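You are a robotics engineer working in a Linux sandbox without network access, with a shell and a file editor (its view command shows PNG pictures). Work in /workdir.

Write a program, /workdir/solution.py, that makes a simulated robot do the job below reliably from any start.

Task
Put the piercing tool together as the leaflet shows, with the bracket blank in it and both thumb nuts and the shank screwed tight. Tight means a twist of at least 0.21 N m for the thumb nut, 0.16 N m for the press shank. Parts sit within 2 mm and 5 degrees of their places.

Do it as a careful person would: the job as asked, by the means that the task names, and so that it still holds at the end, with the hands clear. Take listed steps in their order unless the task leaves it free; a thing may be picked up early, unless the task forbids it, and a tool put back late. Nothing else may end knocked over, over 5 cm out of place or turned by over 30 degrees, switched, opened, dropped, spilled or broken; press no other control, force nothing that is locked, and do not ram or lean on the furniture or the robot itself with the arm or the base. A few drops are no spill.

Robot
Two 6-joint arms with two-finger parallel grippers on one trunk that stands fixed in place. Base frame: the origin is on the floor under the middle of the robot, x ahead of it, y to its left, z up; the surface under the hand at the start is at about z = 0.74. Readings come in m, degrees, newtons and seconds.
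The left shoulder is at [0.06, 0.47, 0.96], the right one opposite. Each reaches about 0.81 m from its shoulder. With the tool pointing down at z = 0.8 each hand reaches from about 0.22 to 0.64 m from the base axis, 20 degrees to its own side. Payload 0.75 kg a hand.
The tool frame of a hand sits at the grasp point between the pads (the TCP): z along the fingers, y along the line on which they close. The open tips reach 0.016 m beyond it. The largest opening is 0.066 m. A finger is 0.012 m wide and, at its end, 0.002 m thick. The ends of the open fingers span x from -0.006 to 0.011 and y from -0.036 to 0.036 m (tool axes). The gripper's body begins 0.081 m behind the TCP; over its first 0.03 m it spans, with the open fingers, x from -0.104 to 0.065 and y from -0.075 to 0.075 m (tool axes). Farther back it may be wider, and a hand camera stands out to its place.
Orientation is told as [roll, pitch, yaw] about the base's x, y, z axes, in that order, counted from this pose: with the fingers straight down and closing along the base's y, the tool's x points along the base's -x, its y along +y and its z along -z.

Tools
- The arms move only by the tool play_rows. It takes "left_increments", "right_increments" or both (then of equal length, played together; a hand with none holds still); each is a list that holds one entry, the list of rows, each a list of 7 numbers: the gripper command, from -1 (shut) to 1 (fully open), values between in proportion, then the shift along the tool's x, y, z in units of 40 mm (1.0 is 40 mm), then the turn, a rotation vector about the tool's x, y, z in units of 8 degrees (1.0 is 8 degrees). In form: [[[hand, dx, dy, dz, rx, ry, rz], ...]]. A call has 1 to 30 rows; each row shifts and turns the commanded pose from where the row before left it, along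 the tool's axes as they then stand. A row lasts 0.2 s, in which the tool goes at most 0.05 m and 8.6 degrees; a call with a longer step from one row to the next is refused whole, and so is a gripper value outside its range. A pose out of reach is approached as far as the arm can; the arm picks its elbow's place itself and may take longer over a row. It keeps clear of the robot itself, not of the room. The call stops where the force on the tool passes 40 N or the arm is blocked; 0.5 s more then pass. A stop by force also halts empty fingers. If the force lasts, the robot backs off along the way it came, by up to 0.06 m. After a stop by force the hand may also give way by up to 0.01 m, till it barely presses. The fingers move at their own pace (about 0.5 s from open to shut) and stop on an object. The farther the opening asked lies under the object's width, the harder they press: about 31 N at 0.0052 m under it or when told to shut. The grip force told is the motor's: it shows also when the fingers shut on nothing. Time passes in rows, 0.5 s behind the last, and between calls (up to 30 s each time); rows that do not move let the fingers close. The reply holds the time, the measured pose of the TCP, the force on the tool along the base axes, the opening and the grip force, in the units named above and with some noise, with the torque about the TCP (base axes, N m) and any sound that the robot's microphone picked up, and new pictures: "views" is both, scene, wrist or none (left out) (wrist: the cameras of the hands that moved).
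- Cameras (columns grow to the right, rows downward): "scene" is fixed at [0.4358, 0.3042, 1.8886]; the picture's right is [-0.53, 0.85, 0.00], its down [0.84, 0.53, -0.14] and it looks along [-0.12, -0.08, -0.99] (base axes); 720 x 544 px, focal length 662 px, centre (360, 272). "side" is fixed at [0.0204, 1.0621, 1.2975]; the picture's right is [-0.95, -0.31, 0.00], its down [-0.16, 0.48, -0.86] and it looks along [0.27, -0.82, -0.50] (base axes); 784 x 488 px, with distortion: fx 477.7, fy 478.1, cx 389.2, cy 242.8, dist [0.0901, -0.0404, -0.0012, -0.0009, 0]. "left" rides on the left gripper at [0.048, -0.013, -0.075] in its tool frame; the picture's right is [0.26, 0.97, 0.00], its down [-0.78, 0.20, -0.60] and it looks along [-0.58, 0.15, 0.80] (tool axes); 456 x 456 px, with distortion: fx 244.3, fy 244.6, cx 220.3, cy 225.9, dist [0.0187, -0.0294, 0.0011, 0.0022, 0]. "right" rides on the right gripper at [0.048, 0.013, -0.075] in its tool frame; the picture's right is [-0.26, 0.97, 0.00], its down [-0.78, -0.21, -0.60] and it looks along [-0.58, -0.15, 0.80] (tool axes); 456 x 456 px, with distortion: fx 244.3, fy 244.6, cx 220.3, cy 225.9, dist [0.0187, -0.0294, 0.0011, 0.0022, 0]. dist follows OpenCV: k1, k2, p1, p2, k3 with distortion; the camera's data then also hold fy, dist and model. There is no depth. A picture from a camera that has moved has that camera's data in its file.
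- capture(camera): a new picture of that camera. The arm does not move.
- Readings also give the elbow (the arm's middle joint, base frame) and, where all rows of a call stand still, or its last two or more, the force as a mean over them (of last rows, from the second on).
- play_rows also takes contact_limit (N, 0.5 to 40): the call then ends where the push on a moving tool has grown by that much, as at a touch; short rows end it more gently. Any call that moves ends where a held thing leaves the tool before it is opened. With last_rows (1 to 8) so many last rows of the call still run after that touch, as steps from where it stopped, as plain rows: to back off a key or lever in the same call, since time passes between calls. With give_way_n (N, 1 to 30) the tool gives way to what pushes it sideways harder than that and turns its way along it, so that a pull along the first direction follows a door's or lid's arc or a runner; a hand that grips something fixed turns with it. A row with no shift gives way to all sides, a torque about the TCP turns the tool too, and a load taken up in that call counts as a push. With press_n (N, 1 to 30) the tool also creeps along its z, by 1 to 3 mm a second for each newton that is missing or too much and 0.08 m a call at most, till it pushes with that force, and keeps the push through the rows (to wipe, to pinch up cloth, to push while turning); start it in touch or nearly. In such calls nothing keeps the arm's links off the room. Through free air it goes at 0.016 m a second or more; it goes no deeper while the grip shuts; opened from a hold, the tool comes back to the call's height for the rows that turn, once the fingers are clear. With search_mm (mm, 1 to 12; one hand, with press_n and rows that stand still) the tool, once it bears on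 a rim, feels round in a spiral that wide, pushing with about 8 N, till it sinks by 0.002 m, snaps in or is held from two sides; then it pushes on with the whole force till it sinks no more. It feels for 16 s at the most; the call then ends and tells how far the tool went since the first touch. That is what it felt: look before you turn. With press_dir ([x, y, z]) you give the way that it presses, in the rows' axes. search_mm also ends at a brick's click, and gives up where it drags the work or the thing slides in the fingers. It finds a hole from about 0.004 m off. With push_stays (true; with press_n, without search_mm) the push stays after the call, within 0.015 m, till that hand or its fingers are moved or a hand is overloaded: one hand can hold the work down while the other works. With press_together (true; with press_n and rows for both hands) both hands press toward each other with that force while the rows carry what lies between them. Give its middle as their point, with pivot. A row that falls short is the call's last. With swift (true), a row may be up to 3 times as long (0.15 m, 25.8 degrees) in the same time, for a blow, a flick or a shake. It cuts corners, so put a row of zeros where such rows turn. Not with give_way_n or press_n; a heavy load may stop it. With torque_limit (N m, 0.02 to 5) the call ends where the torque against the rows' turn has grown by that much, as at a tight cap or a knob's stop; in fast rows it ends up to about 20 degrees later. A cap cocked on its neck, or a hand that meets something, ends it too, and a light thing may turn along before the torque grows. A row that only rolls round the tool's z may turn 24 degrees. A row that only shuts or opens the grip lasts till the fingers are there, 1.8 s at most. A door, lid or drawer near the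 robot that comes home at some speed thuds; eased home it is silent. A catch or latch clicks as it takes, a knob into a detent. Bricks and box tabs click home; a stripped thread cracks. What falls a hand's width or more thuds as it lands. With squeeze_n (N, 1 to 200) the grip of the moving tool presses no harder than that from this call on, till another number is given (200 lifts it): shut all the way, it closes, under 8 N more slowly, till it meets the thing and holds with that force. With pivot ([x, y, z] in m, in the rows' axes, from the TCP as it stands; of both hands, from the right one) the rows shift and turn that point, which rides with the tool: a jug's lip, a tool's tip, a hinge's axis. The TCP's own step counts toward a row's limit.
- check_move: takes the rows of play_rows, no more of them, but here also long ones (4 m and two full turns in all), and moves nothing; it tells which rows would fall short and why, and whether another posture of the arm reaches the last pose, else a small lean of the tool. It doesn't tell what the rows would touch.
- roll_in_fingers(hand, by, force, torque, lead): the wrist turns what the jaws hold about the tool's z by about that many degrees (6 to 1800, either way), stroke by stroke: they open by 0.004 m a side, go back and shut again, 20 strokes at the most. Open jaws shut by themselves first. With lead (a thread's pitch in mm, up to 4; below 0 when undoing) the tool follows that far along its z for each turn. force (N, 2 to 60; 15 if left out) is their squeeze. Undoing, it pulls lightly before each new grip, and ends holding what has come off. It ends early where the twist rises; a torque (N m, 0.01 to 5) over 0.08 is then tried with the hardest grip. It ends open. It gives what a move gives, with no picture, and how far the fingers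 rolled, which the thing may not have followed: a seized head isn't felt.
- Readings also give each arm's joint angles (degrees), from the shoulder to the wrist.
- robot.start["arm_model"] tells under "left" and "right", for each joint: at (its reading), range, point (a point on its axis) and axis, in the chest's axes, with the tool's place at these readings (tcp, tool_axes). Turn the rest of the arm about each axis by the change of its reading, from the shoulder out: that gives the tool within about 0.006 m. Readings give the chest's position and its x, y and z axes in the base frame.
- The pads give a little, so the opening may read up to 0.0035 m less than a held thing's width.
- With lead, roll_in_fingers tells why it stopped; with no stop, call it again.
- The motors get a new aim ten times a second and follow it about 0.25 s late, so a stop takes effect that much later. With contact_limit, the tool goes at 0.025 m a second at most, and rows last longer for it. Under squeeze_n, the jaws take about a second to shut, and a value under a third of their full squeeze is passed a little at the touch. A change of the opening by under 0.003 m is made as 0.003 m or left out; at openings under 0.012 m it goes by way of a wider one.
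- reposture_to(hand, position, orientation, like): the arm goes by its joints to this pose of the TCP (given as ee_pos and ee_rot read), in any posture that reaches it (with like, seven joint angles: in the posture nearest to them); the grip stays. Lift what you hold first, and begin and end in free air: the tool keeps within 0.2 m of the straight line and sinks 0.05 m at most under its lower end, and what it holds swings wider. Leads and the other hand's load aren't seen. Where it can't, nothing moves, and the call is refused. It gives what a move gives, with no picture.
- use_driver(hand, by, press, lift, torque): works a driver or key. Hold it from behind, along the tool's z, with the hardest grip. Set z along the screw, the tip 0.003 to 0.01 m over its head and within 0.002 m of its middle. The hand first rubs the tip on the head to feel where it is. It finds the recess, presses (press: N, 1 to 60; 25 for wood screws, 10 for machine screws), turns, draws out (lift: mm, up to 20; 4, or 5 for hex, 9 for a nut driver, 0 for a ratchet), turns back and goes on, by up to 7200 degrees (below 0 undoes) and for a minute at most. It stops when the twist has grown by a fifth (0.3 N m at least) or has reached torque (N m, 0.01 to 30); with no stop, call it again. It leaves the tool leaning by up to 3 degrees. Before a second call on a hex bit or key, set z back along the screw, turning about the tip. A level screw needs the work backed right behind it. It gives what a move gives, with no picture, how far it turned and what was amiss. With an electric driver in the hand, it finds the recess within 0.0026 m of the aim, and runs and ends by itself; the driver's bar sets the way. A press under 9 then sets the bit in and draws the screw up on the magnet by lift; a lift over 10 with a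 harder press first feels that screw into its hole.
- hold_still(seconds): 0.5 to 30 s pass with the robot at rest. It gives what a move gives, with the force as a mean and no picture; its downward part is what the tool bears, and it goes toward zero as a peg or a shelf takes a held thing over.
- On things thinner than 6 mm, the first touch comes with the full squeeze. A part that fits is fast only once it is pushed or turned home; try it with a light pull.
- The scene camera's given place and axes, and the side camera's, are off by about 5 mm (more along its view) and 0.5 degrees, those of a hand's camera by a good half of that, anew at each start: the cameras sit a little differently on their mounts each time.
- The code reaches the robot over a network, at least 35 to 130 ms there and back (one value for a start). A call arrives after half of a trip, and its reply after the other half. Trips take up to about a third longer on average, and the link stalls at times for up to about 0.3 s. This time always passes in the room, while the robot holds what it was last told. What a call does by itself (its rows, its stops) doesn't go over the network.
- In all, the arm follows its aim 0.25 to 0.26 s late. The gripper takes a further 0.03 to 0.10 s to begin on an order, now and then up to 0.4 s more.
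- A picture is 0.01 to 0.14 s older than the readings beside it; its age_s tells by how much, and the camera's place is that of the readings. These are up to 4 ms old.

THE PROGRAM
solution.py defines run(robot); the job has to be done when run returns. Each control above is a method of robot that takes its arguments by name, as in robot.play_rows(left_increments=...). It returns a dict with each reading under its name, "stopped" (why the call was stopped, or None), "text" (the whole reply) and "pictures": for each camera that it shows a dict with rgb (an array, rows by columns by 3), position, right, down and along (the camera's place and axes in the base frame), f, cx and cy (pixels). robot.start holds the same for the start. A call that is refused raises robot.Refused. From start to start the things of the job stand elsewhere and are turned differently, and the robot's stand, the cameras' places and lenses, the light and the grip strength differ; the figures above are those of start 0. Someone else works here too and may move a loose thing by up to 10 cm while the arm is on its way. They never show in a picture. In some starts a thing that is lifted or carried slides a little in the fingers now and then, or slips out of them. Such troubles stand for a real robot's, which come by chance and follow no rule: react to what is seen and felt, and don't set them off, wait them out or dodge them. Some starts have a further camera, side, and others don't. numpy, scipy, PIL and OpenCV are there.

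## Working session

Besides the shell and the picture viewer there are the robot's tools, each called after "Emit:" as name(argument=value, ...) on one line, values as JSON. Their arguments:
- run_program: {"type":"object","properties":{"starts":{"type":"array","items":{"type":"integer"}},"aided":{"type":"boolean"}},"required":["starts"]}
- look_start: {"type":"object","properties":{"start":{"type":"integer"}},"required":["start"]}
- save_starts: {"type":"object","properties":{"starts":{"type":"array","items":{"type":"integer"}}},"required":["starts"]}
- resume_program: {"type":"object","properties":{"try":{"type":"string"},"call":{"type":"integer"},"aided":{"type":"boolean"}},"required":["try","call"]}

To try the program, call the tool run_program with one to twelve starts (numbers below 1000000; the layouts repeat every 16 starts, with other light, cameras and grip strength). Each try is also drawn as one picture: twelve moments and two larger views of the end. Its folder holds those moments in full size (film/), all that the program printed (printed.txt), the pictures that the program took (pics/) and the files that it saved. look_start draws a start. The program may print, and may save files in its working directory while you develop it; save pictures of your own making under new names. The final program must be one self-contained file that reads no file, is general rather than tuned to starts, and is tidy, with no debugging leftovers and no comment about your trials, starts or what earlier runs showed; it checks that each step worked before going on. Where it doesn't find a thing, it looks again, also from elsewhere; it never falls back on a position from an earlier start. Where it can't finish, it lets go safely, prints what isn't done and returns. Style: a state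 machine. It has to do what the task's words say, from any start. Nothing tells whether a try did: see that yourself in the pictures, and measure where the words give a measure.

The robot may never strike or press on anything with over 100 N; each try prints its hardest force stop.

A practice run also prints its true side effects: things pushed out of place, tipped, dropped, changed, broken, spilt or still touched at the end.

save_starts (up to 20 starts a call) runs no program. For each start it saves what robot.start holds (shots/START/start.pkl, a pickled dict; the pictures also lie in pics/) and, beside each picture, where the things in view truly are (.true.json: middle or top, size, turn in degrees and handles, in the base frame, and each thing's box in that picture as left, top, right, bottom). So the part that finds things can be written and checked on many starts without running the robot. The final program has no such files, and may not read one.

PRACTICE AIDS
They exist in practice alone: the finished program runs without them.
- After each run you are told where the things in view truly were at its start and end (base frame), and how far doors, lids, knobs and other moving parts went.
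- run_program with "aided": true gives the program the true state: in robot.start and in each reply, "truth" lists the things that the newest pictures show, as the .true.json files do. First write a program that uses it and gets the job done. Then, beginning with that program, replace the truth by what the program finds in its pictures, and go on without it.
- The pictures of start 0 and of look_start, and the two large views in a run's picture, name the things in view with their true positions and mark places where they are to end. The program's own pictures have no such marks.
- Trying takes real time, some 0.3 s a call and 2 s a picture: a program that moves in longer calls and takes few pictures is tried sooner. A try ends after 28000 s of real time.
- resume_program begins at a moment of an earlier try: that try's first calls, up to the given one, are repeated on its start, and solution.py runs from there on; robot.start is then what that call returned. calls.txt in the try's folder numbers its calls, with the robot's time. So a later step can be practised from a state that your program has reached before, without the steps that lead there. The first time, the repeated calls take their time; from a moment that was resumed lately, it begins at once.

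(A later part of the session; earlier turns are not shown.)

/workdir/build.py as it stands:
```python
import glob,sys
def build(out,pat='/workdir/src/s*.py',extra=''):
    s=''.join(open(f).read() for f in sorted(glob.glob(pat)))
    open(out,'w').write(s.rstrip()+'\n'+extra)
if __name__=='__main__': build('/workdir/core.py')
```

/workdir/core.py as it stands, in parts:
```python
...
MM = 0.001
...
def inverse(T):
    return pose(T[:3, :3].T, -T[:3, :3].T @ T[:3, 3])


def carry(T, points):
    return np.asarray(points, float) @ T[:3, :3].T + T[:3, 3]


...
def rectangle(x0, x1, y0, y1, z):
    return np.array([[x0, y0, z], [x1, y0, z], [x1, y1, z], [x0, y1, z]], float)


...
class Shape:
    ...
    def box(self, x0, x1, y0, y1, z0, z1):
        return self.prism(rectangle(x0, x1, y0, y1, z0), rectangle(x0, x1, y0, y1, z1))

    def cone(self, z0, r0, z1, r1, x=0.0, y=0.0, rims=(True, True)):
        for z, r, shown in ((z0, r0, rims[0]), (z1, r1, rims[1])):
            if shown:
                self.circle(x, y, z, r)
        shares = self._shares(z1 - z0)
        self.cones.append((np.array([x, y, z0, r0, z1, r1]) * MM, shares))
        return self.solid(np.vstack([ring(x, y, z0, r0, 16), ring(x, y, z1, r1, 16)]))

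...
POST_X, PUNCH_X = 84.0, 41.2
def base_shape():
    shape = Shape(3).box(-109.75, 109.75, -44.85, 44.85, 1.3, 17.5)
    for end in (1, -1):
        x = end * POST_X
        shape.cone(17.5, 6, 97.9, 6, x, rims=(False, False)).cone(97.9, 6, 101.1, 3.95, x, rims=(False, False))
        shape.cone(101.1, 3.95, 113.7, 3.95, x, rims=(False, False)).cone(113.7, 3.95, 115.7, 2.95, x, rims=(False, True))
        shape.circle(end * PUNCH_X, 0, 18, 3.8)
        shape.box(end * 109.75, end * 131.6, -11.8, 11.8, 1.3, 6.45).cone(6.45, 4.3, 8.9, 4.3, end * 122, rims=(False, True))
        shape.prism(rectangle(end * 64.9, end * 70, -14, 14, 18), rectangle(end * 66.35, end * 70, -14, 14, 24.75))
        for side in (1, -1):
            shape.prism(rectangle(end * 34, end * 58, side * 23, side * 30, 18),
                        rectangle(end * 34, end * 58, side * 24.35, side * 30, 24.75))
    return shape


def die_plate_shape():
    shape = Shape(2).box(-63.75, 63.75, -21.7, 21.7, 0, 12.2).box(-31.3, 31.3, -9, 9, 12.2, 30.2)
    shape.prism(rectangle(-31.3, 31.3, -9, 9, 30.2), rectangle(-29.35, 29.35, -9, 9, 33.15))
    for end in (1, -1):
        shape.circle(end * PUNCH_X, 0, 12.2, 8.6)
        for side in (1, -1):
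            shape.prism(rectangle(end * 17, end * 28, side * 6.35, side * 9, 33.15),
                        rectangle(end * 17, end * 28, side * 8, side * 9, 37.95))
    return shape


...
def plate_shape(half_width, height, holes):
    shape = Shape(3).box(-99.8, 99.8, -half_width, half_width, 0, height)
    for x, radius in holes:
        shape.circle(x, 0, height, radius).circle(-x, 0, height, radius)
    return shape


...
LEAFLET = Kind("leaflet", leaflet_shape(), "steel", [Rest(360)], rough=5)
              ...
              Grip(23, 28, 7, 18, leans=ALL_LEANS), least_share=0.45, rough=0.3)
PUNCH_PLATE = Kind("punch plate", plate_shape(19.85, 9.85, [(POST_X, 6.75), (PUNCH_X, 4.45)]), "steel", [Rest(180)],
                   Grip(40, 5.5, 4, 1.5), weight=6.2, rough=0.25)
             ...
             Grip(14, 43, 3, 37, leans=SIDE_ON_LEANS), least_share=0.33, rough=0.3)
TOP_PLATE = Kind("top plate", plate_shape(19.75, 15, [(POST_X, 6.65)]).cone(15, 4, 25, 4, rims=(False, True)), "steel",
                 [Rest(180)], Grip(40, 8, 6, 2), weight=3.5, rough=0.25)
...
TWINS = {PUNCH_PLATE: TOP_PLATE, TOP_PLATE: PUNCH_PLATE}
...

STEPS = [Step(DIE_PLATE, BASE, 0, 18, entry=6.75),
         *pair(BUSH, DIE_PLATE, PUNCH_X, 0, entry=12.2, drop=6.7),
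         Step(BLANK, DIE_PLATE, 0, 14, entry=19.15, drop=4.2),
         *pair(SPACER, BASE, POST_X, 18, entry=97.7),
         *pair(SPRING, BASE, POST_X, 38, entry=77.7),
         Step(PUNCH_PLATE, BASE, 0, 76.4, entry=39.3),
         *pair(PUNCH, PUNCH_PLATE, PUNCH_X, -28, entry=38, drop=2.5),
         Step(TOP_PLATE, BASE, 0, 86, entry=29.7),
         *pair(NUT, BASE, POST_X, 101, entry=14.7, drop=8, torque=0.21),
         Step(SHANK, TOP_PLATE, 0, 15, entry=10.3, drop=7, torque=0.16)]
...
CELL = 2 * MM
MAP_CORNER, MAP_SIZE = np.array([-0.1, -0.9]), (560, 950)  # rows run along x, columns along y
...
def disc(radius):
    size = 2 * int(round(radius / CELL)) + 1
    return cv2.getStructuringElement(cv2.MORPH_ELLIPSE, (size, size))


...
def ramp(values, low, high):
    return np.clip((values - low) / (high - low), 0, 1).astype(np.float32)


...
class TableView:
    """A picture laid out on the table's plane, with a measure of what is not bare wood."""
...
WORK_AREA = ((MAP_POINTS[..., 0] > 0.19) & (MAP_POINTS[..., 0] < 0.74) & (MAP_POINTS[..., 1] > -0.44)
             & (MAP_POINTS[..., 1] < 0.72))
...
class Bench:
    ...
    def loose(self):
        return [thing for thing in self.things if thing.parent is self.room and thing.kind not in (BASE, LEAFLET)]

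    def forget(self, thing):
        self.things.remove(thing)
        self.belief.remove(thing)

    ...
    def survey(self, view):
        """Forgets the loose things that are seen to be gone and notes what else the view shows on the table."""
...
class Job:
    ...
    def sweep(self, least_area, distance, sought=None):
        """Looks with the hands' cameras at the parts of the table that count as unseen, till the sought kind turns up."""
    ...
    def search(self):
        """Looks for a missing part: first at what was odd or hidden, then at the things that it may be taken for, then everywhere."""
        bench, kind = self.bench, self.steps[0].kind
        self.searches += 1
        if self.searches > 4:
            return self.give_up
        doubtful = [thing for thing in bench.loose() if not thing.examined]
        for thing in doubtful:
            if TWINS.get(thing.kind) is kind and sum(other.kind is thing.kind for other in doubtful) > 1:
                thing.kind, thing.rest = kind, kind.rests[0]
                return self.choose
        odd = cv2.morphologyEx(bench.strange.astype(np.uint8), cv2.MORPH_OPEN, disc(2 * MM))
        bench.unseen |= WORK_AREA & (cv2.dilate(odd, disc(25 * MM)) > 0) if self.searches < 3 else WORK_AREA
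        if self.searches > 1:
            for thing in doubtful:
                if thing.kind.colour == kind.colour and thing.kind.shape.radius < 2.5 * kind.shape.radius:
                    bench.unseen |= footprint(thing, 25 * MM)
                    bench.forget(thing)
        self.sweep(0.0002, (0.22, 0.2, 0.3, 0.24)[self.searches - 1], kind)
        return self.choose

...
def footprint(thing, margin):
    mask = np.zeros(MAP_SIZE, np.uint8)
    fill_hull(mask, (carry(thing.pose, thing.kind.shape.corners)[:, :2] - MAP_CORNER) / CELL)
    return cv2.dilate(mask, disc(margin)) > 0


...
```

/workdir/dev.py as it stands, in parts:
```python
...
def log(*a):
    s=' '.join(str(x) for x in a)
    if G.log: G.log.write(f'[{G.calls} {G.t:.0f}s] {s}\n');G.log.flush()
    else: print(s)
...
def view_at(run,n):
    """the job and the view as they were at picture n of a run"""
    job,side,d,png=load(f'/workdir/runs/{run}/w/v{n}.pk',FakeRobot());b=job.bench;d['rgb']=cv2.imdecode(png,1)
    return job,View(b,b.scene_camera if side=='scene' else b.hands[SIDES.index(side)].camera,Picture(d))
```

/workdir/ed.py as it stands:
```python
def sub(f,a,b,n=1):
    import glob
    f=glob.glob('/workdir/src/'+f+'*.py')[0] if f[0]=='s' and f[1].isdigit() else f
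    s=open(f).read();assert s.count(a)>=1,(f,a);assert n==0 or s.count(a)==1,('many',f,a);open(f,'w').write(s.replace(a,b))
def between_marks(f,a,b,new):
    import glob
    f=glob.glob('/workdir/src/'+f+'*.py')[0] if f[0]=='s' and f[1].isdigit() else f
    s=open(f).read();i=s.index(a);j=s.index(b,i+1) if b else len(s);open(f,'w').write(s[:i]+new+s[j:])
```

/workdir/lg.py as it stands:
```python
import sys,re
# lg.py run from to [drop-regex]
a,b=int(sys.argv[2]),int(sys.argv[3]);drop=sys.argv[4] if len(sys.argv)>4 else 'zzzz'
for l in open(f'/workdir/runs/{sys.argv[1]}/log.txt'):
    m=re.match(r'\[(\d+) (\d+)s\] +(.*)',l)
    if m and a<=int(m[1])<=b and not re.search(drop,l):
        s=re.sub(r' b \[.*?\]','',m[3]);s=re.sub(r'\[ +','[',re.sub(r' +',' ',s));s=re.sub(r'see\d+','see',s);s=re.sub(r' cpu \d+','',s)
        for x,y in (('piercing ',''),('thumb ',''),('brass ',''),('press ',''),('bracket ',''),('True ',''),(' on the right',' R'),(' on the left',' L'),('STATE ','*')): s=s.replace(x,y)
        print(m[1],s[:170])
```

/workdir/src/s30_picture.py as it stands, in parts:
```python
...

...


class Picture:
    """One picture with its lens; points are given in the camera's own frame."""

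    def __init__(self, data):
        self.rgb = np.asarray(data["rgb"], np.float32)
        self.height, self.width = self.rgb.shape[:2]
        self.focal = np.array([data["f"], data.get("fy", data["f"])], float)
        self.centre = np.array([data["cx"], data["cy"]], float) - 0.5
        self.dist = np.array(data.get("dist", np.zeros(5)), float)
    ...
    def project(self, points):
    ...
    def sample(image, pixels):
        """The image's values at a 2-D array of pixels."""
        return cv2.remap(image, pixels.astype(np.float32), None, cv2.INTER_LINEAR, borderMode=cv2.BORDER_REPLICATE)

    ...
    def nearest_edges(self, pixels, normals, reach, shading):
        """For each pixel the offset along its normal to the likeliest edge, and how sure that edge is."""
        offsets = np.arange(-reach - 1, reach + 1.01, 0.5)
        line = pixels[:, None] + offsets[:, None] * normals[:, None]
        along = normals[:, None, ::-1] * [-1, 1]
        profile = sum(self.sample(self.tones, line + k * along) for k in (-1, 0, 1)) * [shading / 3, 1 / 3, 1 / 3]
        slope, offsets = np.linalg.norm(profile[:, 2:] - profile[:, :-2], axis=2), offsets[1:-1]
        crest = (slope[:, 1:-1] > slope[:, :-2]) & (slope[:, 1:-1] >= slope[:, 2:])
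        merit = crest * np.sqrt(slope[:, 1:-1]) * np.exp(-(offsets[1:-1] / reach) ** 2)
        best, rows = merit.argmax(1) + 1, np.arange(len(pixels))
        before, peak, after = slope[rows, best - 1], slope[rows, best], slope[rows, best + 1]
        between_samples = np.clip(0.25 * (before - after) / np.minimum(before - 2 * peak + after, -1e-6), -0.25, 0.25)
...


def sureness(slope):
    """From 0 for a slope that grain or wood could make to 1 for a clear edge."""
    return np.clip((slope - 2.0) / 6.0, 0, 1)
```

View /workdir/v/a.png

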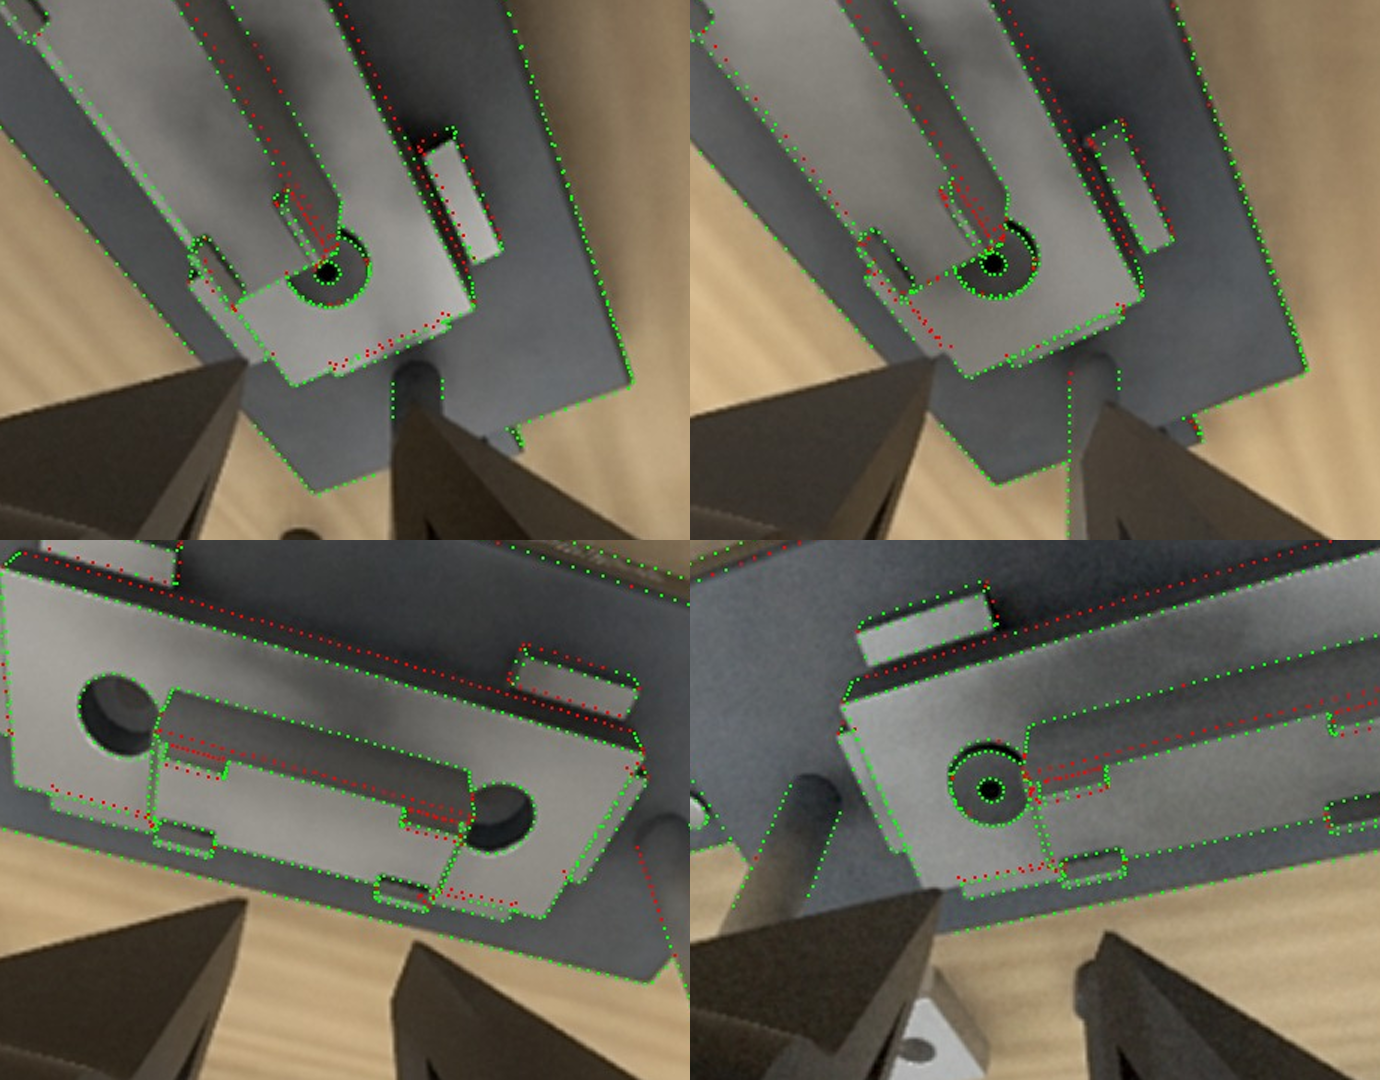

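```bash
cd /workdir; cat ed.py | head -20; python - <<'E'
from ed import *
sub('s25','box(-109.4, 109.4, -44.5, 44.5, 1, 18)','box(-109.75, 109.75, -44.85, 44.85, 1.3, 17.5)')
sub('s25','shape.cone(18, 5.9, 97.5, 5.9, x, rims=(False, False)).cone(97.5, 5.9, 100.7, 3.95, x','shape.cone(17.5, 6, 97.9, 6, x, rims=(False, False)).cone(97.9, 6, 101.1, 3.95, x')
sub('s25','shape.cone(100.7, 3.95, 113.2, 3.95, x, rims=(False, False)).cone(113.2, 3.95, 115.2, 2.95','shape.cone(101.1, 3.95, 113.7, 3.95, x, rims=(False, False)).cone(113.7, 3.95, 115.7, 2.95')
sub('s25','shape.box(end * 109.4, end * 131.7, -11.8, 11.8, 1, 6.1).cone(6.1, 4.3, 8.9','shape.box(end * 109.75, end * 131.6, -11.8, 11.8, 1.3, 6.45).cone(6.45, 4.3, 8.9')
sub('s25','rectangle(end * 66.6, end * 70, -14, 14, 24.5)','rectangle(end * 66.35, end * 70, -14, 14, 24.75)')
sub('s25','side * 23.0, side * 30.1, 18)','side * 23, side * 30, 18)')
sub('s25','side * 24.8, side * 30.1, 24.5)','side * 24.35, side * 30, 24.75)')
sub('s25','box(-63.8, 63.8, -21.7, 21.7, 0, 10).box(-31.2, 31.2, -9, 9, 10, 28.1)','box(-63.75, 63.75, -21.7, 21.7, 0, 12.2).box(-31.3, 31.3, -9, 9, 12.2, 30.2)')
sub('s25','rectangle(-31.2, 31.2, -9, 9, 28.1), rectangle(-29.3, 29.3, -9, 9, 32)','rectangle(-31.3, 31.3, -9, 9, 30.2), rectangle(-29.35, 29.35, -9, 9, 33.15)')
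sub('s25','0, 10, 8.65)','0, 12.2, 8.6)')
sub('s25','rectangle(end * 16.9, end * 27.9, side * 6.4, side * 9, 32)','rectangle(end * 17, end * 28, side * 6.35, side * 9, 33.15)')
sub('s25','rectangle(end * 16.9, end * 27.9, side * 7.9, side * 9, 37)','rectangle(end * 17, end * 28, side * 8, side * 9, 37.95)')
sub('s25','box(-99.9, 99.9,','box(-99.8, 99.8,')
sub('s27','plate_shape(19.75, 9.8, [(POST_X, 6.5), (PUNCH_X, 4.45)])','plate_shape(19.85, 9.85, [(POST_X, 6.75), (PUNCH_X, 4.45)])')
sub('s27','plate_shape(19.6, 14.9, [(POST_X, 6.2)]).cone(14.9, 3.9, 25.3, 3.9,','plate_shape(19.75, 15, [(POST_X, 6.65)]).cone(15, 4, 25, 4,')
sub('s27','entry=6.5)','entry=6.75)')
sub('s27','entry=10, drop=4.5','entry=12.2, drop=6.7')
sub('s27','entry=18, drop=3.5','entry=19.15, drop=4.2')
sub('s27','entry=97.2','entry=97.7');sub('s27','entry=77.2','entry=77.7');sub('s27','0, 76, entry=39.2','0, 76.4, entry=39.3')
sub('s27','entry=29.2','entry=29.7');sub('s27','entry=14.2, drop=7.7','entry=14.7, drop=8')
sub('s30','''        return offsets[best] + between_samples, (merit.max(1) > 0) * sureness(peak)''','''        found = offsets[best] + between_samples
        behind, ahead = self.sample(self.tones, pixels[:, None] + (found[:, None] + [-2, 2])[..., None] * normals[:, None])[..., 0].T + 8
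        return found + BLOOM * (ahead - behind) / (ahead + behind), (merit.max(1) > 0) * sureness(peak)''')
sub('s30','''class Picture:''','''BLOOM = 0.39  # pixels by which blur moves an edge of full contrast towards its dark side


class Picture:''')
E
python build.py; python lg.py 023_start0 208 294 'move|grip|see' | cut -c1-200 | head -40; python lg.py 023_start5 1111 1172 'move|grip|see' | cut -c1-200 | head -12
```

```text
def sub(f,a,b,n=1):
    import glob
    f=glob.glob('/workdir/src/'+f+'*.py')[0] if f[0]=='s' and f[1].isdigit() else f
    s=open(f).read();assert s.count(a)>=1,(f,a);assert n==0 or s.count(a)==1,('many',f,a);open(f,'w').write(s.replace(a,b))
def between_marks(f,a,b,new):
    import glob
    f=glob.glob('/workdir/src/'+f+'*.py')[0] if f[0]=='s' and f[1].isdigit() else f
    s=open(f).read();i=s.index(a);j=s.index(b,i+1) if b else len(s);open(f,'w').write(s[:i]+new+s[j:])
208 DONE spacer R tries 1 misses 0 strokes 0 [0.1 0.4 0. ] tilt 0.0
208 *choose spacer L
211 survey211 0.2s + - 
211 *search spacer L
213 survey213 0.1s + - 
216 survey216 0.1s + - 
216 *choose spacer L
218 survey218 0.2s + - 
218 *search spacer L
220 survey220 0.2s + nut(297,-248) - 
222 survey222 0.2s + nut(305,-40) - 
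222 *choose spacer L
225 survey225 0.3s + - 
225 *search spacer L
227 survey227 0.1s + - 
230 survey230 0.2s + - 
234 survey234 0.2s + nut(302,-246) nut(306,-40) - 
238 survey238 0.2s + - 
240 survey240 0.2s + - 
242 survey242 0.1s + - 
245 survey245 0.2s + - 
248 survey248 0.2s + - 
250 survey250 0.2s + - 
252 survey252 0.2s + - 
254 survey254 0.1s + - 
254 *choose spacer L
256 survey256 0.3s + - 
256 *search spacer L
258 survey258 0.1s + - 
261 survey261 0.2s + - 
264 survey264 0.2s + nut(301,-246) nut(305,-41) - 
267 survey267 0.2s + - 
269 survey269 0.1s + - 
273 survey273 0.2s + - 
275 survey275 0.2s + - 
278 survey278 0.1s + - 
280 survey280 0.2s + - 
282 survey282 0.2s + - 
284 survey284 0.3s + - 
286 survey286 0.2s + - 
1111 DONE spacer R tries 1 misses 0 strokes 0 [1. -0.4 0. ] tilt 0.1
1111 *choose spacer L
1114 survey1114 0.2s + - 
1114 *search spacer L
1116 survey1116 0.2s + - 
1116 *choose spacer L
1118 survey1118 0.2s + - 
1118 *search spacer L
1120 survey1120 0.2s + nut(485,-256) - 
1122 survey1122 0.2s + nut(379,-129) - 
1122 *choose spacer L
1124 survey1124 0.2s + - 
```

```bash
cd /workdir; cat src/s50_table.py; cat t_map.py; grep survey runs/023_start0/log.txt | head -12 | cut -c1-330
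```

```text
# ------------------------------------------------------------------ finding things on the table

CELL = 2 * MM
MAP_CORNER, MAP_SIZE = np.array([-0.1, -0.9]), (560, 950)  # rows run along x, columns along y
MAP_POINTS = np.dstack([*np.meshgrid(*[c + CELL * np.arange(n) for c, n in zip(MAP_CORNER, MAP_SIZE)], indexing="ij"),
                        np.full(MAP_SIZE, TABLE)]).astype(np.float32)


def disc(radius):
    size = 2 * int(round(radius / CELL)) + 1
    return cv2.getStructuringElement(cv2.MORPH_ELLIPSE, (size, size))


def fill_hull(image, cells, value=1):
    """Fills the convex hull of (row, column) points, given with fractions."""
    hull = cv2.convexHull(np.round(np.clip(cells[:, ::-1], -8000, 8000) * 16).astype(np.int32))
    cv2.fillConvexPoly(image, hull, value, cv2.LINE_8, 4)


def ramp(values, low, high):
    return np.clip((values - low) / (high - low), 0, 1).astype(np.float32)


class Find:
    """A kind of thing that may rest at a place, with how well its silhouette explains what is seen there."""

    def __init__(self, kind, rest, place, gain, likeness):
        self.kind, self.rest, self.place, self.gain, self.likeness = kind, rest, place, gain, likeness
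        self.pose = rest.at(*place)


class TableView:
    """A picture laid out on the table's plane, with a measure of what is not bare wood."""

    def __init__(self, picture, camera, screens):
        self.eye = camera[:3, 3]
        seen = carry(inverse(camera), MAP_POINTS)
        pixels = picture.project(seen)
        sharp = (np.linalg.norm(seen, axis=2) * np.sqrt(np.linalg.norm(seen, axis=2) / (self.eye[2] - TABLE))
                 < 3.4 * MM * picture.focal[0])
        self.known = picture.covers(pixels) & (seen[..., 2] > 0.02) & sharp
        for shape, T, margin in screens:
            self.known &= ~self.silhouette(shape, T, margin)
        self.in_sight = self.known.copy()
        logs = np.log(picture.sample(cv2.GaussianBlur(picture.rgb, (0, 0), 0.8), pixels) + 8)
        warmth, greenness = logs[..., 0] - logs[..., 2], 2 * logs[..., 1] - logs[..., 0] - logs[..., 2]
        x, y = MAP_POINTS[..., 0], MAP_POINTS[..., 1]
        middle = self.known & (x > 0.2) & (x < 0.75) & (y > -0.4) & (y < 0.7)
        if middle.sum() < 500:
            middle = np.ones(MAP_SIZE, bool)
        wood = middle & (warmth > np.percentile(warmth[middle], 80) - 0.15)
        warmth, greenness = warmth - np.median(warmth[wood]), greenness - np.median(greenness[wood])
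        self.wood = self._largest_areas(self.known & (np.abs(warmth) < 0.12) & (np.abs(greenness) < 0.09))
        top = np.zeros(MAP_SIZE, np.uint8)
        if self.wood.any():
            fill_hull(top, np.argwhere(self.wood & ~ndimage.binary_erosion(self.wood)))
        self.top = top > 0
        self.known &= cv2.erode(top, disc(4 * MM)) > 0
        light, weight = logs.mean(2), self.wood.astype(np.float32)
        near = [cv2.blur(m, (17, 17)) + 0.01 * cv2.blur(m, (81, 81)) for m in (light * weight, weight)]
        self.light = light - near[0] / np.maximum(near[1], 1e-6)
        glare = ramp(logs[..., 0], np.log(235), np.log(255))
        brass, red = ramp(greenness + 0.12 * glare, 0.09, 0.22), ramp(-greenness, 0.25, 0.5)
        self.matter = np.max([ramp(-warmth, 0.07, 0.27), ramp(-self.light, 0.35, 0.7), ramp(self.light, 0.2, 0.45), brass, red], 0)
        self.colours = {"brass": brass, "red": red, "steel": np.clip(self.matter - brass - red, 0, 1),
                        "orange": ramp(warmth, 0.05, 0.12) * (1 - brass) * (1 - red)}

    @staticmethod
    def _largest_areas(mask):
        _, labels, stats, _ = cv2.connectedComponentsWithStats(cv2.morphologyEx(mask.astype(np.uint8), cv2.MORPH_OPEN, disc(4 * MM)))
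        return (labels > 0) & (stats[labels, cv2.CC_STAT_AREA] * CELL ** 2 > 0.004)

    def _cast(self, shape, T):
        """For each solid, the cells on which its corners fall as seen from the eye."""
        for corners, _ in shape.solids:
            points = carry(T, corners)
            stretch = (self.eye[2] - TABLE) / np.maximum(self.eye[2] - points[:, 2:], 4 * MM)
            yield (self.eye[:2] + (points[:, :2] - self.eye[:2]) * stretch - MAP_CORNER) / CELL

    def silhouette(self, shape, T, margin=0.0):
        mask = np.zeros(MAP_SIZE, np.uint8)
        for cells in self._cast(shape, T):
            fill_hull(mask, cells)
        return (cv2.dilate(mask, disc(margin)) if margin else mask) > 0

    def _template(self, shape, T):
        """The softened silhouette with a border, and the cell at which it begins."""
        solids = list(self._cast(shape, T))
        cells = np.vstack(solids)
        low = np.maximum(np.floor(cells.min(0)).astype(int) - 5, -200)
        size = np.minimum(np.ceil(cells.max(0)).astype(int) + 6, np.array(MAP_SIZE) + 200) - low
        fine = 3 if size.max() < 150 else 1
        mask = np.zeros(np.maximum(size, 1) * fine, np.float32)
        for cells in solids:
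            fill_hull(mask, (cells - low + 0.5) * fine - 0.5)
        mask = cv2.resize(mask, None, fx=1 / fine, fy=1 / fine, interpolation=cv2.INTER_AREA)
        return cv2.GaussianBlur(mask, (0, 0), 0.6), low

    @staticmethod
    def _window(image, low, size):
        return cv2.warpAffine(image, np.array([[1.0, 0, -low[1]], [0, 1.0, -low[0]]]), (int(size[1]), int(size[0])),
                              flags=cv2.INTER_NEAREST)

    def match(self, kind, rest, place, reach, yaws, free):
        """The best place for kind within reach of place, judged on the free cells; None if nothing there is like it."""
        weight = free.astype(np.float32)
        matter = (self.colours["orange"] if kind.colour == "orange" else self.matter) * weight
        least_seen, slack, best = 0.12 if kind is LEAFLET else 0.62, np.ceil(np.ones(2) * reach / CELL).astype(int), None
        for yaw in yaws:
            template, low = self._template(kind.shape, rest.at(place[0], place[1], yaw))
            window = low - slack, np.array(template.shape) + 2 * slack
            overlap = cv2.matchTemplate(self._window(matter, *window), template, cv2.TM_CCORR)
            energy = np.maximum(cv2.matchTemplate(self._window(weight, *window), template ** 2, cv2.TM_CCORR), 1e-3)
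            seen = energy / max((template ** 2).sum(), 1e-3)
            gain = np.where(seen > least_seen, overlap ** 2 / energy * (1 if kind is LEAFLET else np.sqrt(seen)), 0)
            step = np.array(np.unravel_index(gain.argmax(), gain.shape))
            if gain.max() > (best[0] if best else 0):
                best = gain.max(), yaw, step - slack, template, low, overlap[tuple(step)], energy[tuple(step)]
        if best is None:
            return None
        gain, yaw, step, template, low, overlap, energy = best
        around = self._window(matter, low + step, template.shape) * cv2.dilate((template > 0.5).astype(np.uint8), disc(8 * MM))
        likeness = overlap / np.sqrt(energy * (around ** 2).sum() + 1e-6)
        share, brass = ((self._window(self.colours[name] * weight, low + step, template.shape) * template).sum() / overlap
                        for name in (kind.colour, "brass"))
        if overlap < (0.4 if energy < 250 else 0.6) * energy or likeness < 0.72:
            return None
        if share < (0.2 if kind.colour == "brass" else 0.4) or (kind.colour == "steel" and kind is not LEAFLET and brass > 0.15):
            return None
        usual = rest is kind.rests[kind in (PUNCH, SHANK)]
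        return Find(kind, rest, (*(np.array(place[:2]) + step * CELL), yaw), gain * (1 if usual else 0.8), likeness)

    def match_all_ways(self, kind, rest, place, reach, free):
        stride = np.clip(4 * MM / kind.shape.radius, 4 * DEG, 12 * DEG)
        yaws = np.arange(-125, -54, 5) * DEG if kind is LEAFLET else np.arange(0, rest.period + 1e-6, stride)
        find = self.match(kind, rest, place, reach, yaws, free)
        for _ in range(2):
            if find:
                yaws = find.place[2] + (np.linspace(-1, 1, 7) * stride if rest.period else np.zeros(1))
                find = self.match(kind, rest, find.place, 0.15 * kind.shape.radius + 4 * MM, yaws, free)
        return find

    def search(self, kinds, free):
        """What rests on the free cells: of the kinds, those that explain the patches there best."""
        finds, free, tried = [], free.copy(), {}
        for _ in range(3):
            rivals = []
            for colour in sorted({kind.colour for kind in kinds}):
                patches = cv2.morphologyEx(((self.colours[colour] > 0.4) & free).astype(np.uint8), cv2.MORPH_CLOSE, disc(2 * MM))
                for column, row, columns, rows, area in cv2.connectedComponentsWithStats(patches)[2][1:]:
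                    key = colour, column, row, columns, rows, area
                    if area >= 14 and key not in tried:
                        tried[key] = self._explain([k for k in kinds if k.colour == colour], key, free)
                        rivals += tried[key]
            for find in sorted(rivals, key=lambda rival: -rival.gain):
                cells = self.silhouette(find.kind.shape, find.pose)
                if find.kind is LEAFLET:
                    fits = all(other.kind is not LEAFLET for other in finds)
                else:
                    fits = (free & cells).sum() > 0.7 * (self.known & cells).sum() and (
                        find.kind.shape.radius > 40 * MM or self.shows(find.kind.shape, find.pose))
                if fits:
                    finds.append(find)
                    free &= ~self.silhouette(find.kind.shape, find.pose, 12 * MM if find.kind is LEAFLET else 4 * MM)
        return finds

    def _explain(self, kinds, patch, free):
        _, column, row, columns, rows, area = patch
        middle = MAP_CORNER + CELL * np.array([row + rows / 2, column + columns / 2])
        finds = []
        for kind in kinds:
            for rest in kind.rests[kind is PUNCH:]:
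                height = carry(rest.pose, kind.shape.middle)[2] * (kind is not LEAFLET)
                place = middle + (self.eye[:2] - middle) * min(height / (self.eye[2] - TABLE), 0.8)
                size = self._template(kind.shape, rest.at(*place, -90 * DEG))[0].sum()
                if (0.1 if kind is LEAFLET else 0.3) * size < area < 14 * size:
                    reach = CELL * np.array([rows, columns]) / 2 + 0.25 * kind.shape.radius
                    finds.append(self.match_all_ways(kind, rest, place, reach, free))
        return [find for find in finds if find]

    def shows(self, shape, T):
        """Whether a thing there would be in plain view, with the table round it."""
        cells = self.silhouette(shape, T, 6 * MM)
        return (cells & self.known).sum() > 0.85 * cells.sum()

    def bare(self, shape, T, reach):
        """Whether nothing within reach of there fills such a thing's silhouette."""
        template, low = self._template(shape, T)
        slack = int(reach / CELL)
        matter = np.maximum(self.matter, self.colours["orange"])
        window = self._window(np.where(self.known, matter, np.float32(0.5)), low - slack, np.array(template.shape) + 2 * slack)
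        return cv2.matchTemplate(window, template, cv2.TM_CCORR).max() < 0.3 * (template ** 2).sum()

    def lightness(self, shape, T):
        cells = self.silhouette(shape, T) & self.known
        return float(np.median(self.light[cells])) if cells.any() else 0.0


from dev import *
def draw_map(b):
    a=np.zeros(MAP_SIZE+(3,),np.uint8);a[b.top]=(90,120,150);a[b.unseen]=a[b.unseen]//2+np.array([110,0,0],np.uint8);a[b.strange]=(0,0,255)
    for t in b.things: a[footprint(t,0)]=(0,255,0) if t.kind is not LEAFLET else (0,110,0)
    return np.ascontiguousarray(a[::-1,::-1])[90:430,70:720]
if __name__=='__main__':
    job,v=view_at(sys.argv[1],int(sys.argv[2]));a=draw_map(job.bench);p=v.picture.rgb[:,:,::-1].astype(np.uint8)
    o=np.zeros((max(len(a),len(p)),a.shape[1]+p.shape[1],3),np.uint8);o[:len(a),:a.shape[1]]=a;o[:len(p),a.shape[1]:]=p;cv2.imwrite('v/a.png',o)
[6 13s]    survey6 4.1s + leaflet(611,196,-89) base(386,150,-89) top plate(486,-29,97) punch plate(505,509,135) die plate(280,351,83) block(387,-71,90) blank(284,619,57) shank/(284,69,-166) nut(296,-252) nut(302,-48) spacer(206,256) die spring(216,393) die spring(228,189) punch/(393,-217,136) punch/(327,-170,86) die bush(377,315
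[25 86s]    survey25 2.3s + top plate(491,-21,99) punch plate(506,518,135) die plate(282,358,83) block(391,-65,90) blank(284,626,58) shank/(288,76,-166) nut(300,-246) nut(306,-41) spacer(208,264) die spring(218,401) die spring(231,196) punch/(399,-212,136) punch/(333,-164,86) die bush(379,323) die bush(471,122) shank(460,283) - 
[27 96s]    survey27 0.2s +  - 
[30 108s]    survey30 0.2s +  - 
[32 114s]    survey32 0.3s +  - 
[67 174s]    survey67 0.3s +  - 
[101 229s]    survey101 0.3s +  - 
[131 274s]    survey131 0.2s +  - 
[163 322s]    survey163 0.2s +  - 
[211 396s]    survey211 0.2s +  - 
[213 402s]    survey213 0.1s +  - 
[216 412s]    survey216 0.1s +  - 
```

```bash
cd /workdir; grep survey runs/023_start5/log.txt | sed -n 2p | cut -c1-420; python - <<'E'
from dev import *
o=[]
for r,n,xy in (('023_start0',25,(.458,.281)),('023_start5',None,(.575,.232))):
    if n is None:
        import re;n=int(re.findall(r'survey(\d+)',open(f'runs/{r}/log.txt').read())[1])
    job,v=view_at(r,n);p=v.picture;u=p.project(carry(inverse(v.camera.pose),np.array([*xy,.75]))).astype(int)
    a=p.rgb[max(0,u[1]-50):u[1]+50,u[0]-50:u[0]+50,::-1].astype(np.uint8);o.append(cv2.resize(a,(500,500),interpolation=cv2.INTER_CUBIC))
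    t=TableView(p,v.camera.pose,[]);c=((np.array(xy)-MAP_CORNER)/CELL).astype(int)
    m=np.dstack([t.colours['steel'],t.colours['brass'],t.colours['red']])[c[0]-40:c[0]+40,c[1]-40:c[1]+40]
    o.append(cv2.resize((m*255).astype(np.uint8),(500,500),interpolation=cv2.INTER_NEAREST))
cv2.imwrite('v/a.png',np.vstack([np.hstack(o[:2]),np.hstack(o[2:])]))
E
```

```text
[25 78s]    survey25 2.3s + top plate(579,-225,103) punch plate(588,435,89) die plate(393,415,1) block(487,-68,90) blank(450,645,-106) shank/(408,-287,-169) nut(486,-255) nut(379,-128) die spring(402,250) die spring(512,344) punch/(578,139,130) punch/(374,32,-73) spacer(495,411) die bush(458,315) shank(577,233) die bush(308,199) - 
```

View /workdir/v/a.png

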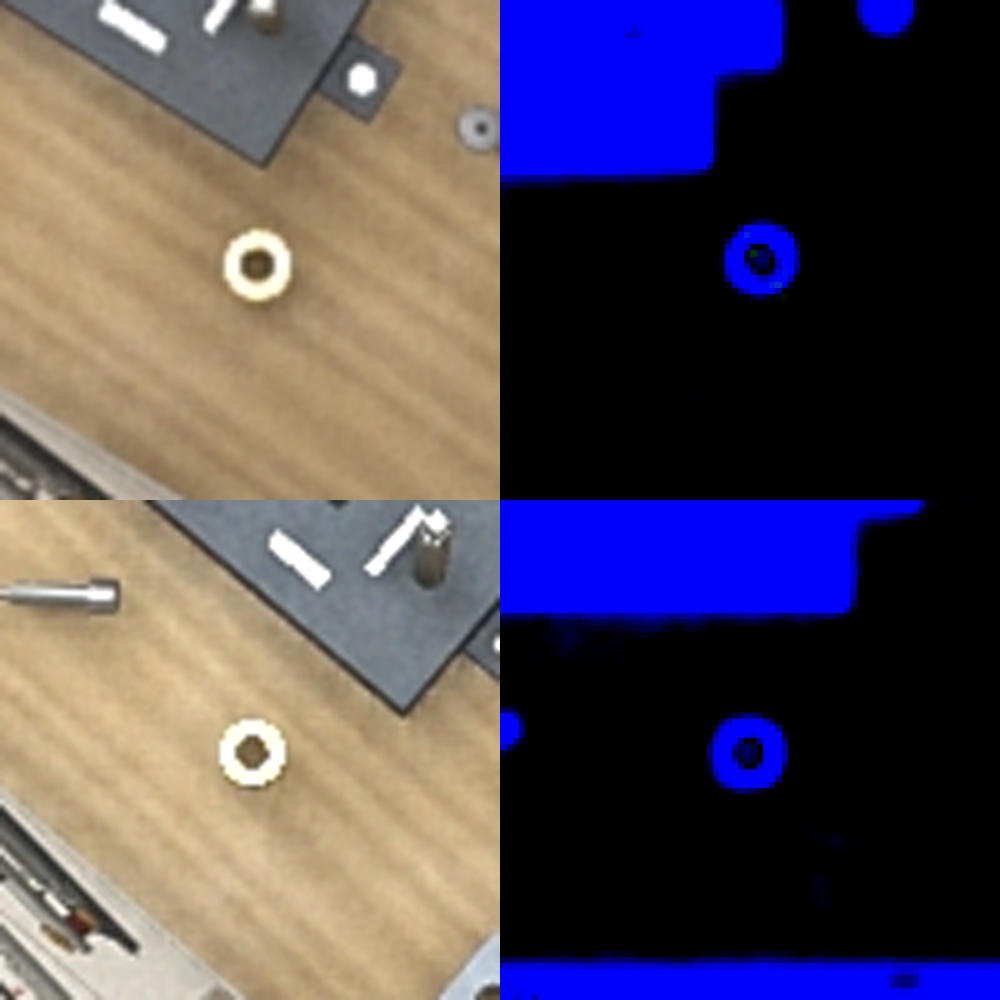

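```bash
cd /workdir; python - <<'E'
from ed import *
sub('s50','''        self.colours = {"brass": brass, "red": red, "steel": np.clip(self.matter - brass - red, 0, 1),
                        "orange": ramp(warmth, 0.05, 0.12) * (1 - brass) * (1 - red)}''','''        blinding = ramp(logs.min(2), np.log(205), np.log(240))  # either metal may mirror the lamp
        self.colours = {"brass": np.maximum(brass, blinding), "yellow": brass, "red": red,
                        "steel": np.clip(self.matter - brass - red, 0, 1), "orange": ramp(warmth, 0.05, 0.12) * (1 - brass) * (1 - red)}''')
sub('s50','''        share, brass = (''','''        share, yellow = (''')
sub('s50','''                        for name in (kind.colour, "brass"))''','''                         for name in (kind.colour, "yellow"))''')
sub('s50','kind is not LEAFLET and brass > 0.15','kind is not LEAFLET and yellow > 0.15')
between_marks('s80','        doubtful = [thing for thing in bench.loose() if not thing.examined]','        self.sweep(0.0002,','''        doubtful = [thing for thing in bench.loose() if not thing.examined and thing.kind.shape.radius < 2.5 * kind.shape.radius]
        spare = [thing for thing in doubtful if sum(other.kind is thing.kind for other in bench.loose())
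                 > sum(step.kind is thing.kind for step in self.steps)]
        for thing in spare:
            if TWINS.get(thing.kind) is kind:
                thing.kind, thing.rest = kind, kind.rests[0]
                return self.choose
        odd = cv2.morphologyEx(bench.strange.astype(np.uint8), cv2.MORPH_OPEN, disc(2 * MM))
        bench.unseen |= WORK_AREA & (cv2.dilate(odd, disc(25 * MM)) > 0) if self.searches < 3 else WORK_AREA
        for thing in spare if self.searches == 1 else doubtful:
            bench.unseen |= footprint(thing, 25 * MM)
            bench.forget(thing)
''')
E
python build.py; for a in "3 761 835" "7 659 708" "8 686 792"; do set -- $a; python lg.py 023_start$1 $2 $3 'move|grip|see|survey.*\+ - $' | cut -c1-150 | head -8; done;  python lg.py 023_start3 677 705 | cut -c1-150 | tail -22; cat t_find.py | head -40; cat t_plan.py
```

```text
761 DONE punch R tries 3 misses 0 strokes 0 [-0.1 -0.2 0. ] tilt 0.3
761 *choose punch L
764 survey764 0.8s + blank(196,206,90) blank(196,95,90) - 
764 plan punch/(670,-181,-82) 0.0s None
764 *search punch L
764 *choose punch L
765 survey765 0.1s + - 
765 plan punch/(670,-181,-82) 0.0s None
659 DONE punch R tries 2 misses 0 strokes 0 [0. -0.3 0. ] tilt 0.3
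659 *choose punch L
661 survey661 0.1s + - 
661 plan punch/(596,76,37) 0.0s None
661 *search punch L
661 *choose punch L
662 survey662 0.1s + - 
662 plan punch/(596,76,37) 0.0s None
686 reply play_rows ['stops so far: 1, the hardest at 40 N']
686 DONE punch R tries 2 misses 0 strokes 0 [-0.2 -0.1 0. ] tilt 0.3
686 *choose punch L
687 reply play_rows ['stops so far: 1, the hardest at 40 N']
688 reply play_rows ['stops so far: 1, the hardest at 40 N']
689 survey689 0.2s + - 
689 *search punch L
690 reply play_rows ['stops so far: 1, the hardest at 40 N']
689 move r 2.4 off [0.2 -0.9 -0.9 -0.3 -0.1 -0. ] F [-1.8 -2.1 3.9] 
690 see punch 0.68 n371 d3.5 [0.3 0. -2.7 0.1 -0.6 -0.5]
691 move r 1.9 off [0.2 -0.7 1.4 -0.2 0.1 0. ] F [-2.2 -4.7 6.4] 
692 move r 1.5 off [0.2 -0.6 1.4 -0.3 -0.1 0. ] F [-4.2 -6.5 9.2] 
693 move r 1.6 off [0.1 -0.5 1.3 -0.3 -0.1 -0. ] F [-5.1 -7.2 11. ] 
694 move r 1.4 off [0.1 -0.4 1.4 -0.2 -0.1 0.1] F [-6.6 -8.2 12.7] 
695 move r 1.4 off [0.2 -0.3 1.3 -0.2 -0.1 0.1] F [-7.3 -9. 15.3] 
696 grip r 0.0 -> 12.3 33.4 
696 *lift punch R
697 move r 16.2 off [-0.5 0.2 -6.6 0.2 0.1 0. ] F [1.7 2.6 -3.5] 
698 see punch 0.78 n287 d2.2 [0.7 0.3 1.1 -0.8 2. 1.5]
698 truth tilt 84 mine 85.3 err [0.4 -0.3 -1. ] ('ref', array([0.5, -0.5, -0.1]))
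698 *bring punch R
700 reply play_rows ['right hand out of reach, approached as far as the arm can: row 6 (row 6: joint 2, 5 at its end (1 is at the shoulder); short by 
700 move r 121.4 off [26.2 8.8 -13.4 1.5 19.2 22.9] F [1.1 2.9 -0.6] the right arm fell
700 PRINT Trouble: the right arm fell short
700 *recover punch R
702 *set_down punch R
703 move r 170.3 off [0.4 -2.7 -1.4 -0.8 0.1 -0.9] F [0.5 0.9 1.6] 
704 see punch 0.65 n289 d1.1 [0.7 -0.4 -0.6 0.1 2.5 0.1]
704 truth tilt 84 mine 85.7 err [0. 0.3 -3.1] ('ref', array([0.5, -0.5, -0.1]))
705 move r 6.9 off [0.1 -0.3 0.6 -0.3 -0.1 -0.6] F [1.3 1.7 -1.4] 
import build; build.build('core.py')
from core import *
import pickle,sys,json,glob,time
from mont import mont
class R: pass
def truth(s):
    T={}
    for f in glob.glob(f'shots/{s}/pics/*.true.json'):
        for x in json.load(open(f))['things']: T[(x['name'],tuple(x['centre']))]=x
    return list(T.values())
def draw(V,finds):
    a=(V.matter*V.known*200+~V.known*60).astype(np.uint8);a=np.dstack([a]*3)
    for f in finds:
        c=cv2.findContours(V.silhouette(f.kind.shape,f.pose).astype(np.uint8),cv2.RETR_EXTERNAL,cv2.CHAIN_APPROX_NONE)[0];cv2.drawContours(a,c,-1,(0,0,255),1)
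    a=np.ascontiguousarray(a[::-1,::-1])
    for f in finds:
        r,c=np.array(MAP_SIZE)-(np.array(f.place[:2])-MAP_CORNER)/CELL;cv2.putText(a,f.kind.name.split()[-1][:3]+f.kind.name[:1]+str(f.kind.rests.index(f.rest)),(int(c)+6,int(r)-6),0,.4,(0,255,0),1)
    return a[70:450,100:780]
if __name__=='__main__':
  I=[]
  for s in map(int,sys.argv[1:]):
    d=pickle.load(open(f'shots/{s}/start.pkl','rb'));P=Picture(d['pictures']['scene']);r=R();r.start=d;t0=time.process_time()
    sc=[(TRUNK,np.eye(4),8*MM)]+[(arm_shape(h,Arm(r,h).joints),np.eye(4),8*MM) for h in SIDES]
    V=TableView(P,P.told_pose,sc);F=V.search(KINDS,V.known);T=truth(s);out=[];used=set()
    for f in F:
        c=carry(f.pose,f.kind.shape.middle);k=min(range(len(T)),key=lambda i:length(c[:2]-T[i]['centre'][:2]));e=length(c[:2]-T[k]['centre'][:2])
        if f.kind in(BASE,BLOCK,LEAFLET): out.append(f'{f.kind.name[:6]}({f.place[0]:.3f},{f.place[1]:.3f},{f.place[2]/DEG:.0f})');continue
        if 'plate' in f.kind.name and f.kind is not DIE_PLATE: out.append(f"{T[k]['name'][:3]}:{V.lightness(f.kind.shape,f.pose):.2f}");used.add(k);continue
        if e>.03 or T[k]['name']!=f.kind.name or f.kind.rests.index(f.rest)!=(f.kind in(PUNCH,SHANK)): out.append(f"!{f.kind.name}/{f.kind.rests.index(f.rest)}~{T[k]['name']}:{e*1e3:.0f}:{f.likeness:.2f}")
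        used.add(k)
    print(s,'%.1fs'%(time.process_time()-t0),' '.join(out),'| missing',[T[k]['name'][-5:] for k in range(len(T)) if k not in used and T[k]['name']!='leaflet'],'far %.3f'%(MAP_POINTS[V.top][:,0].max()))
    I.append(draw(V,F))
  mont(I[:12],3,'v/a.png',.95)
import build; build.build('core.py')
from dev import *
import json
from t_find import truth
G.log=open('/dev/null','w')
def places(s):
    f=f'v/places{s}.pk'
    if not os.path.exists(f):
        for s2 in (s,s+16,s+32):
            if not os.path.exists(f'shots/{s2}'): continue
            d=pickle.load(open(f'shots/{s2}/start.pkl','rb'));r=FakeRobot();r.start=d
            b=Bench(r);P=Picture(d['pictures']['scene']);b.survey(View(b,b.scene_camera,P))
            if b.first(BASE): break
        pickle.dump(([(t.kind.name,t.kind.rests.index(t.rest),t.place) for t in b.things],MAP_POINTS[b.top][:,0].max()),open(f,'wb'))
    return pickle.load(open(f,'rb'))
def bench_for(s,upto):
    d=pickle.load(open(f'shots/{s}/start.pkl','rb'));r=FakeRobot();r.start=d
    b=Bench(r);F,far=places(s);K={k.name:k for k in KINDS}
    for n,r,p in F:
        if n in('base','wooden block'): b.things.append(Thing(b.room,K[n],K[n].rests[r],p,1,1))
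    L=[x['centre'] for x in truth(s) if x['name']=='leaflet']
    if not b.first(BASE): b.things.append(Thing(b.room,BASE,BASE.rests[0],(L[0][0]-.23,L[0][1]-.008,-90*DEG),1,1))
    for x in truth(s):
        k=K[x['name']];r=k.rests[x['tilt']>45];yaw=x['yaw']*DEG
        b.things.append(Thing(b.room,k,r,(*x['centre'][:2],yaw-90*DEG*(k is PUNCH)+np.pi*(k is SHANK)),1,1))
    b.unseen[:]=False;b.top|=WORK_AREA&(MAP_POINTS[...,0]<far)
    base=b.first(BASE)
    if base is None: return None
    for st in STEPS[:upto]:
        c=[t for t in b.loose() if t.kind is st.kind]
        t=c[0] if c else Thing(b.room,st.kind,st.kind.rests[0],(0,0,0),1,1)
        if not c: b.things.append(t)
        t.put(base,inverse(base.pose)@b.fitted(st.host).pose@st.seat,spread_of(.3,.3))
    return b
YO=0
def lean(g): return np.arctan2(-g[0,2],-g[2,2])/DEG
if __name__=='__main__':
  for s in map(int,sys.argv[1:]):
    b=bench_for(s,9);out=[]
    for t in b.loose():
        if t.kind is PUNCH:
                p=Planner(b,t,STEPS[9]);L=np.array([lean(g) for g in p.grasps]);sc=np.array([p.seat_costs(h,p.grasps).min(1) for h in SIDES]);tk=np.array([p._taking_costs(h).min(1) for h in SIDES])
                f=lambda m:'%4.1f'%((sc+tk)[:,m].min())
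                out.append(f'{tname(t)[6:]} side {f(L<-46)} end {f(L>25)}')
    print(s,np.round(b.first(BASE).place[:2],2)*1e3,'|'.join(out),'|| seat L R',sc[:,L==L[np.abs(L+50).argmin()]].T,sc[:,L>45].min(1))
```

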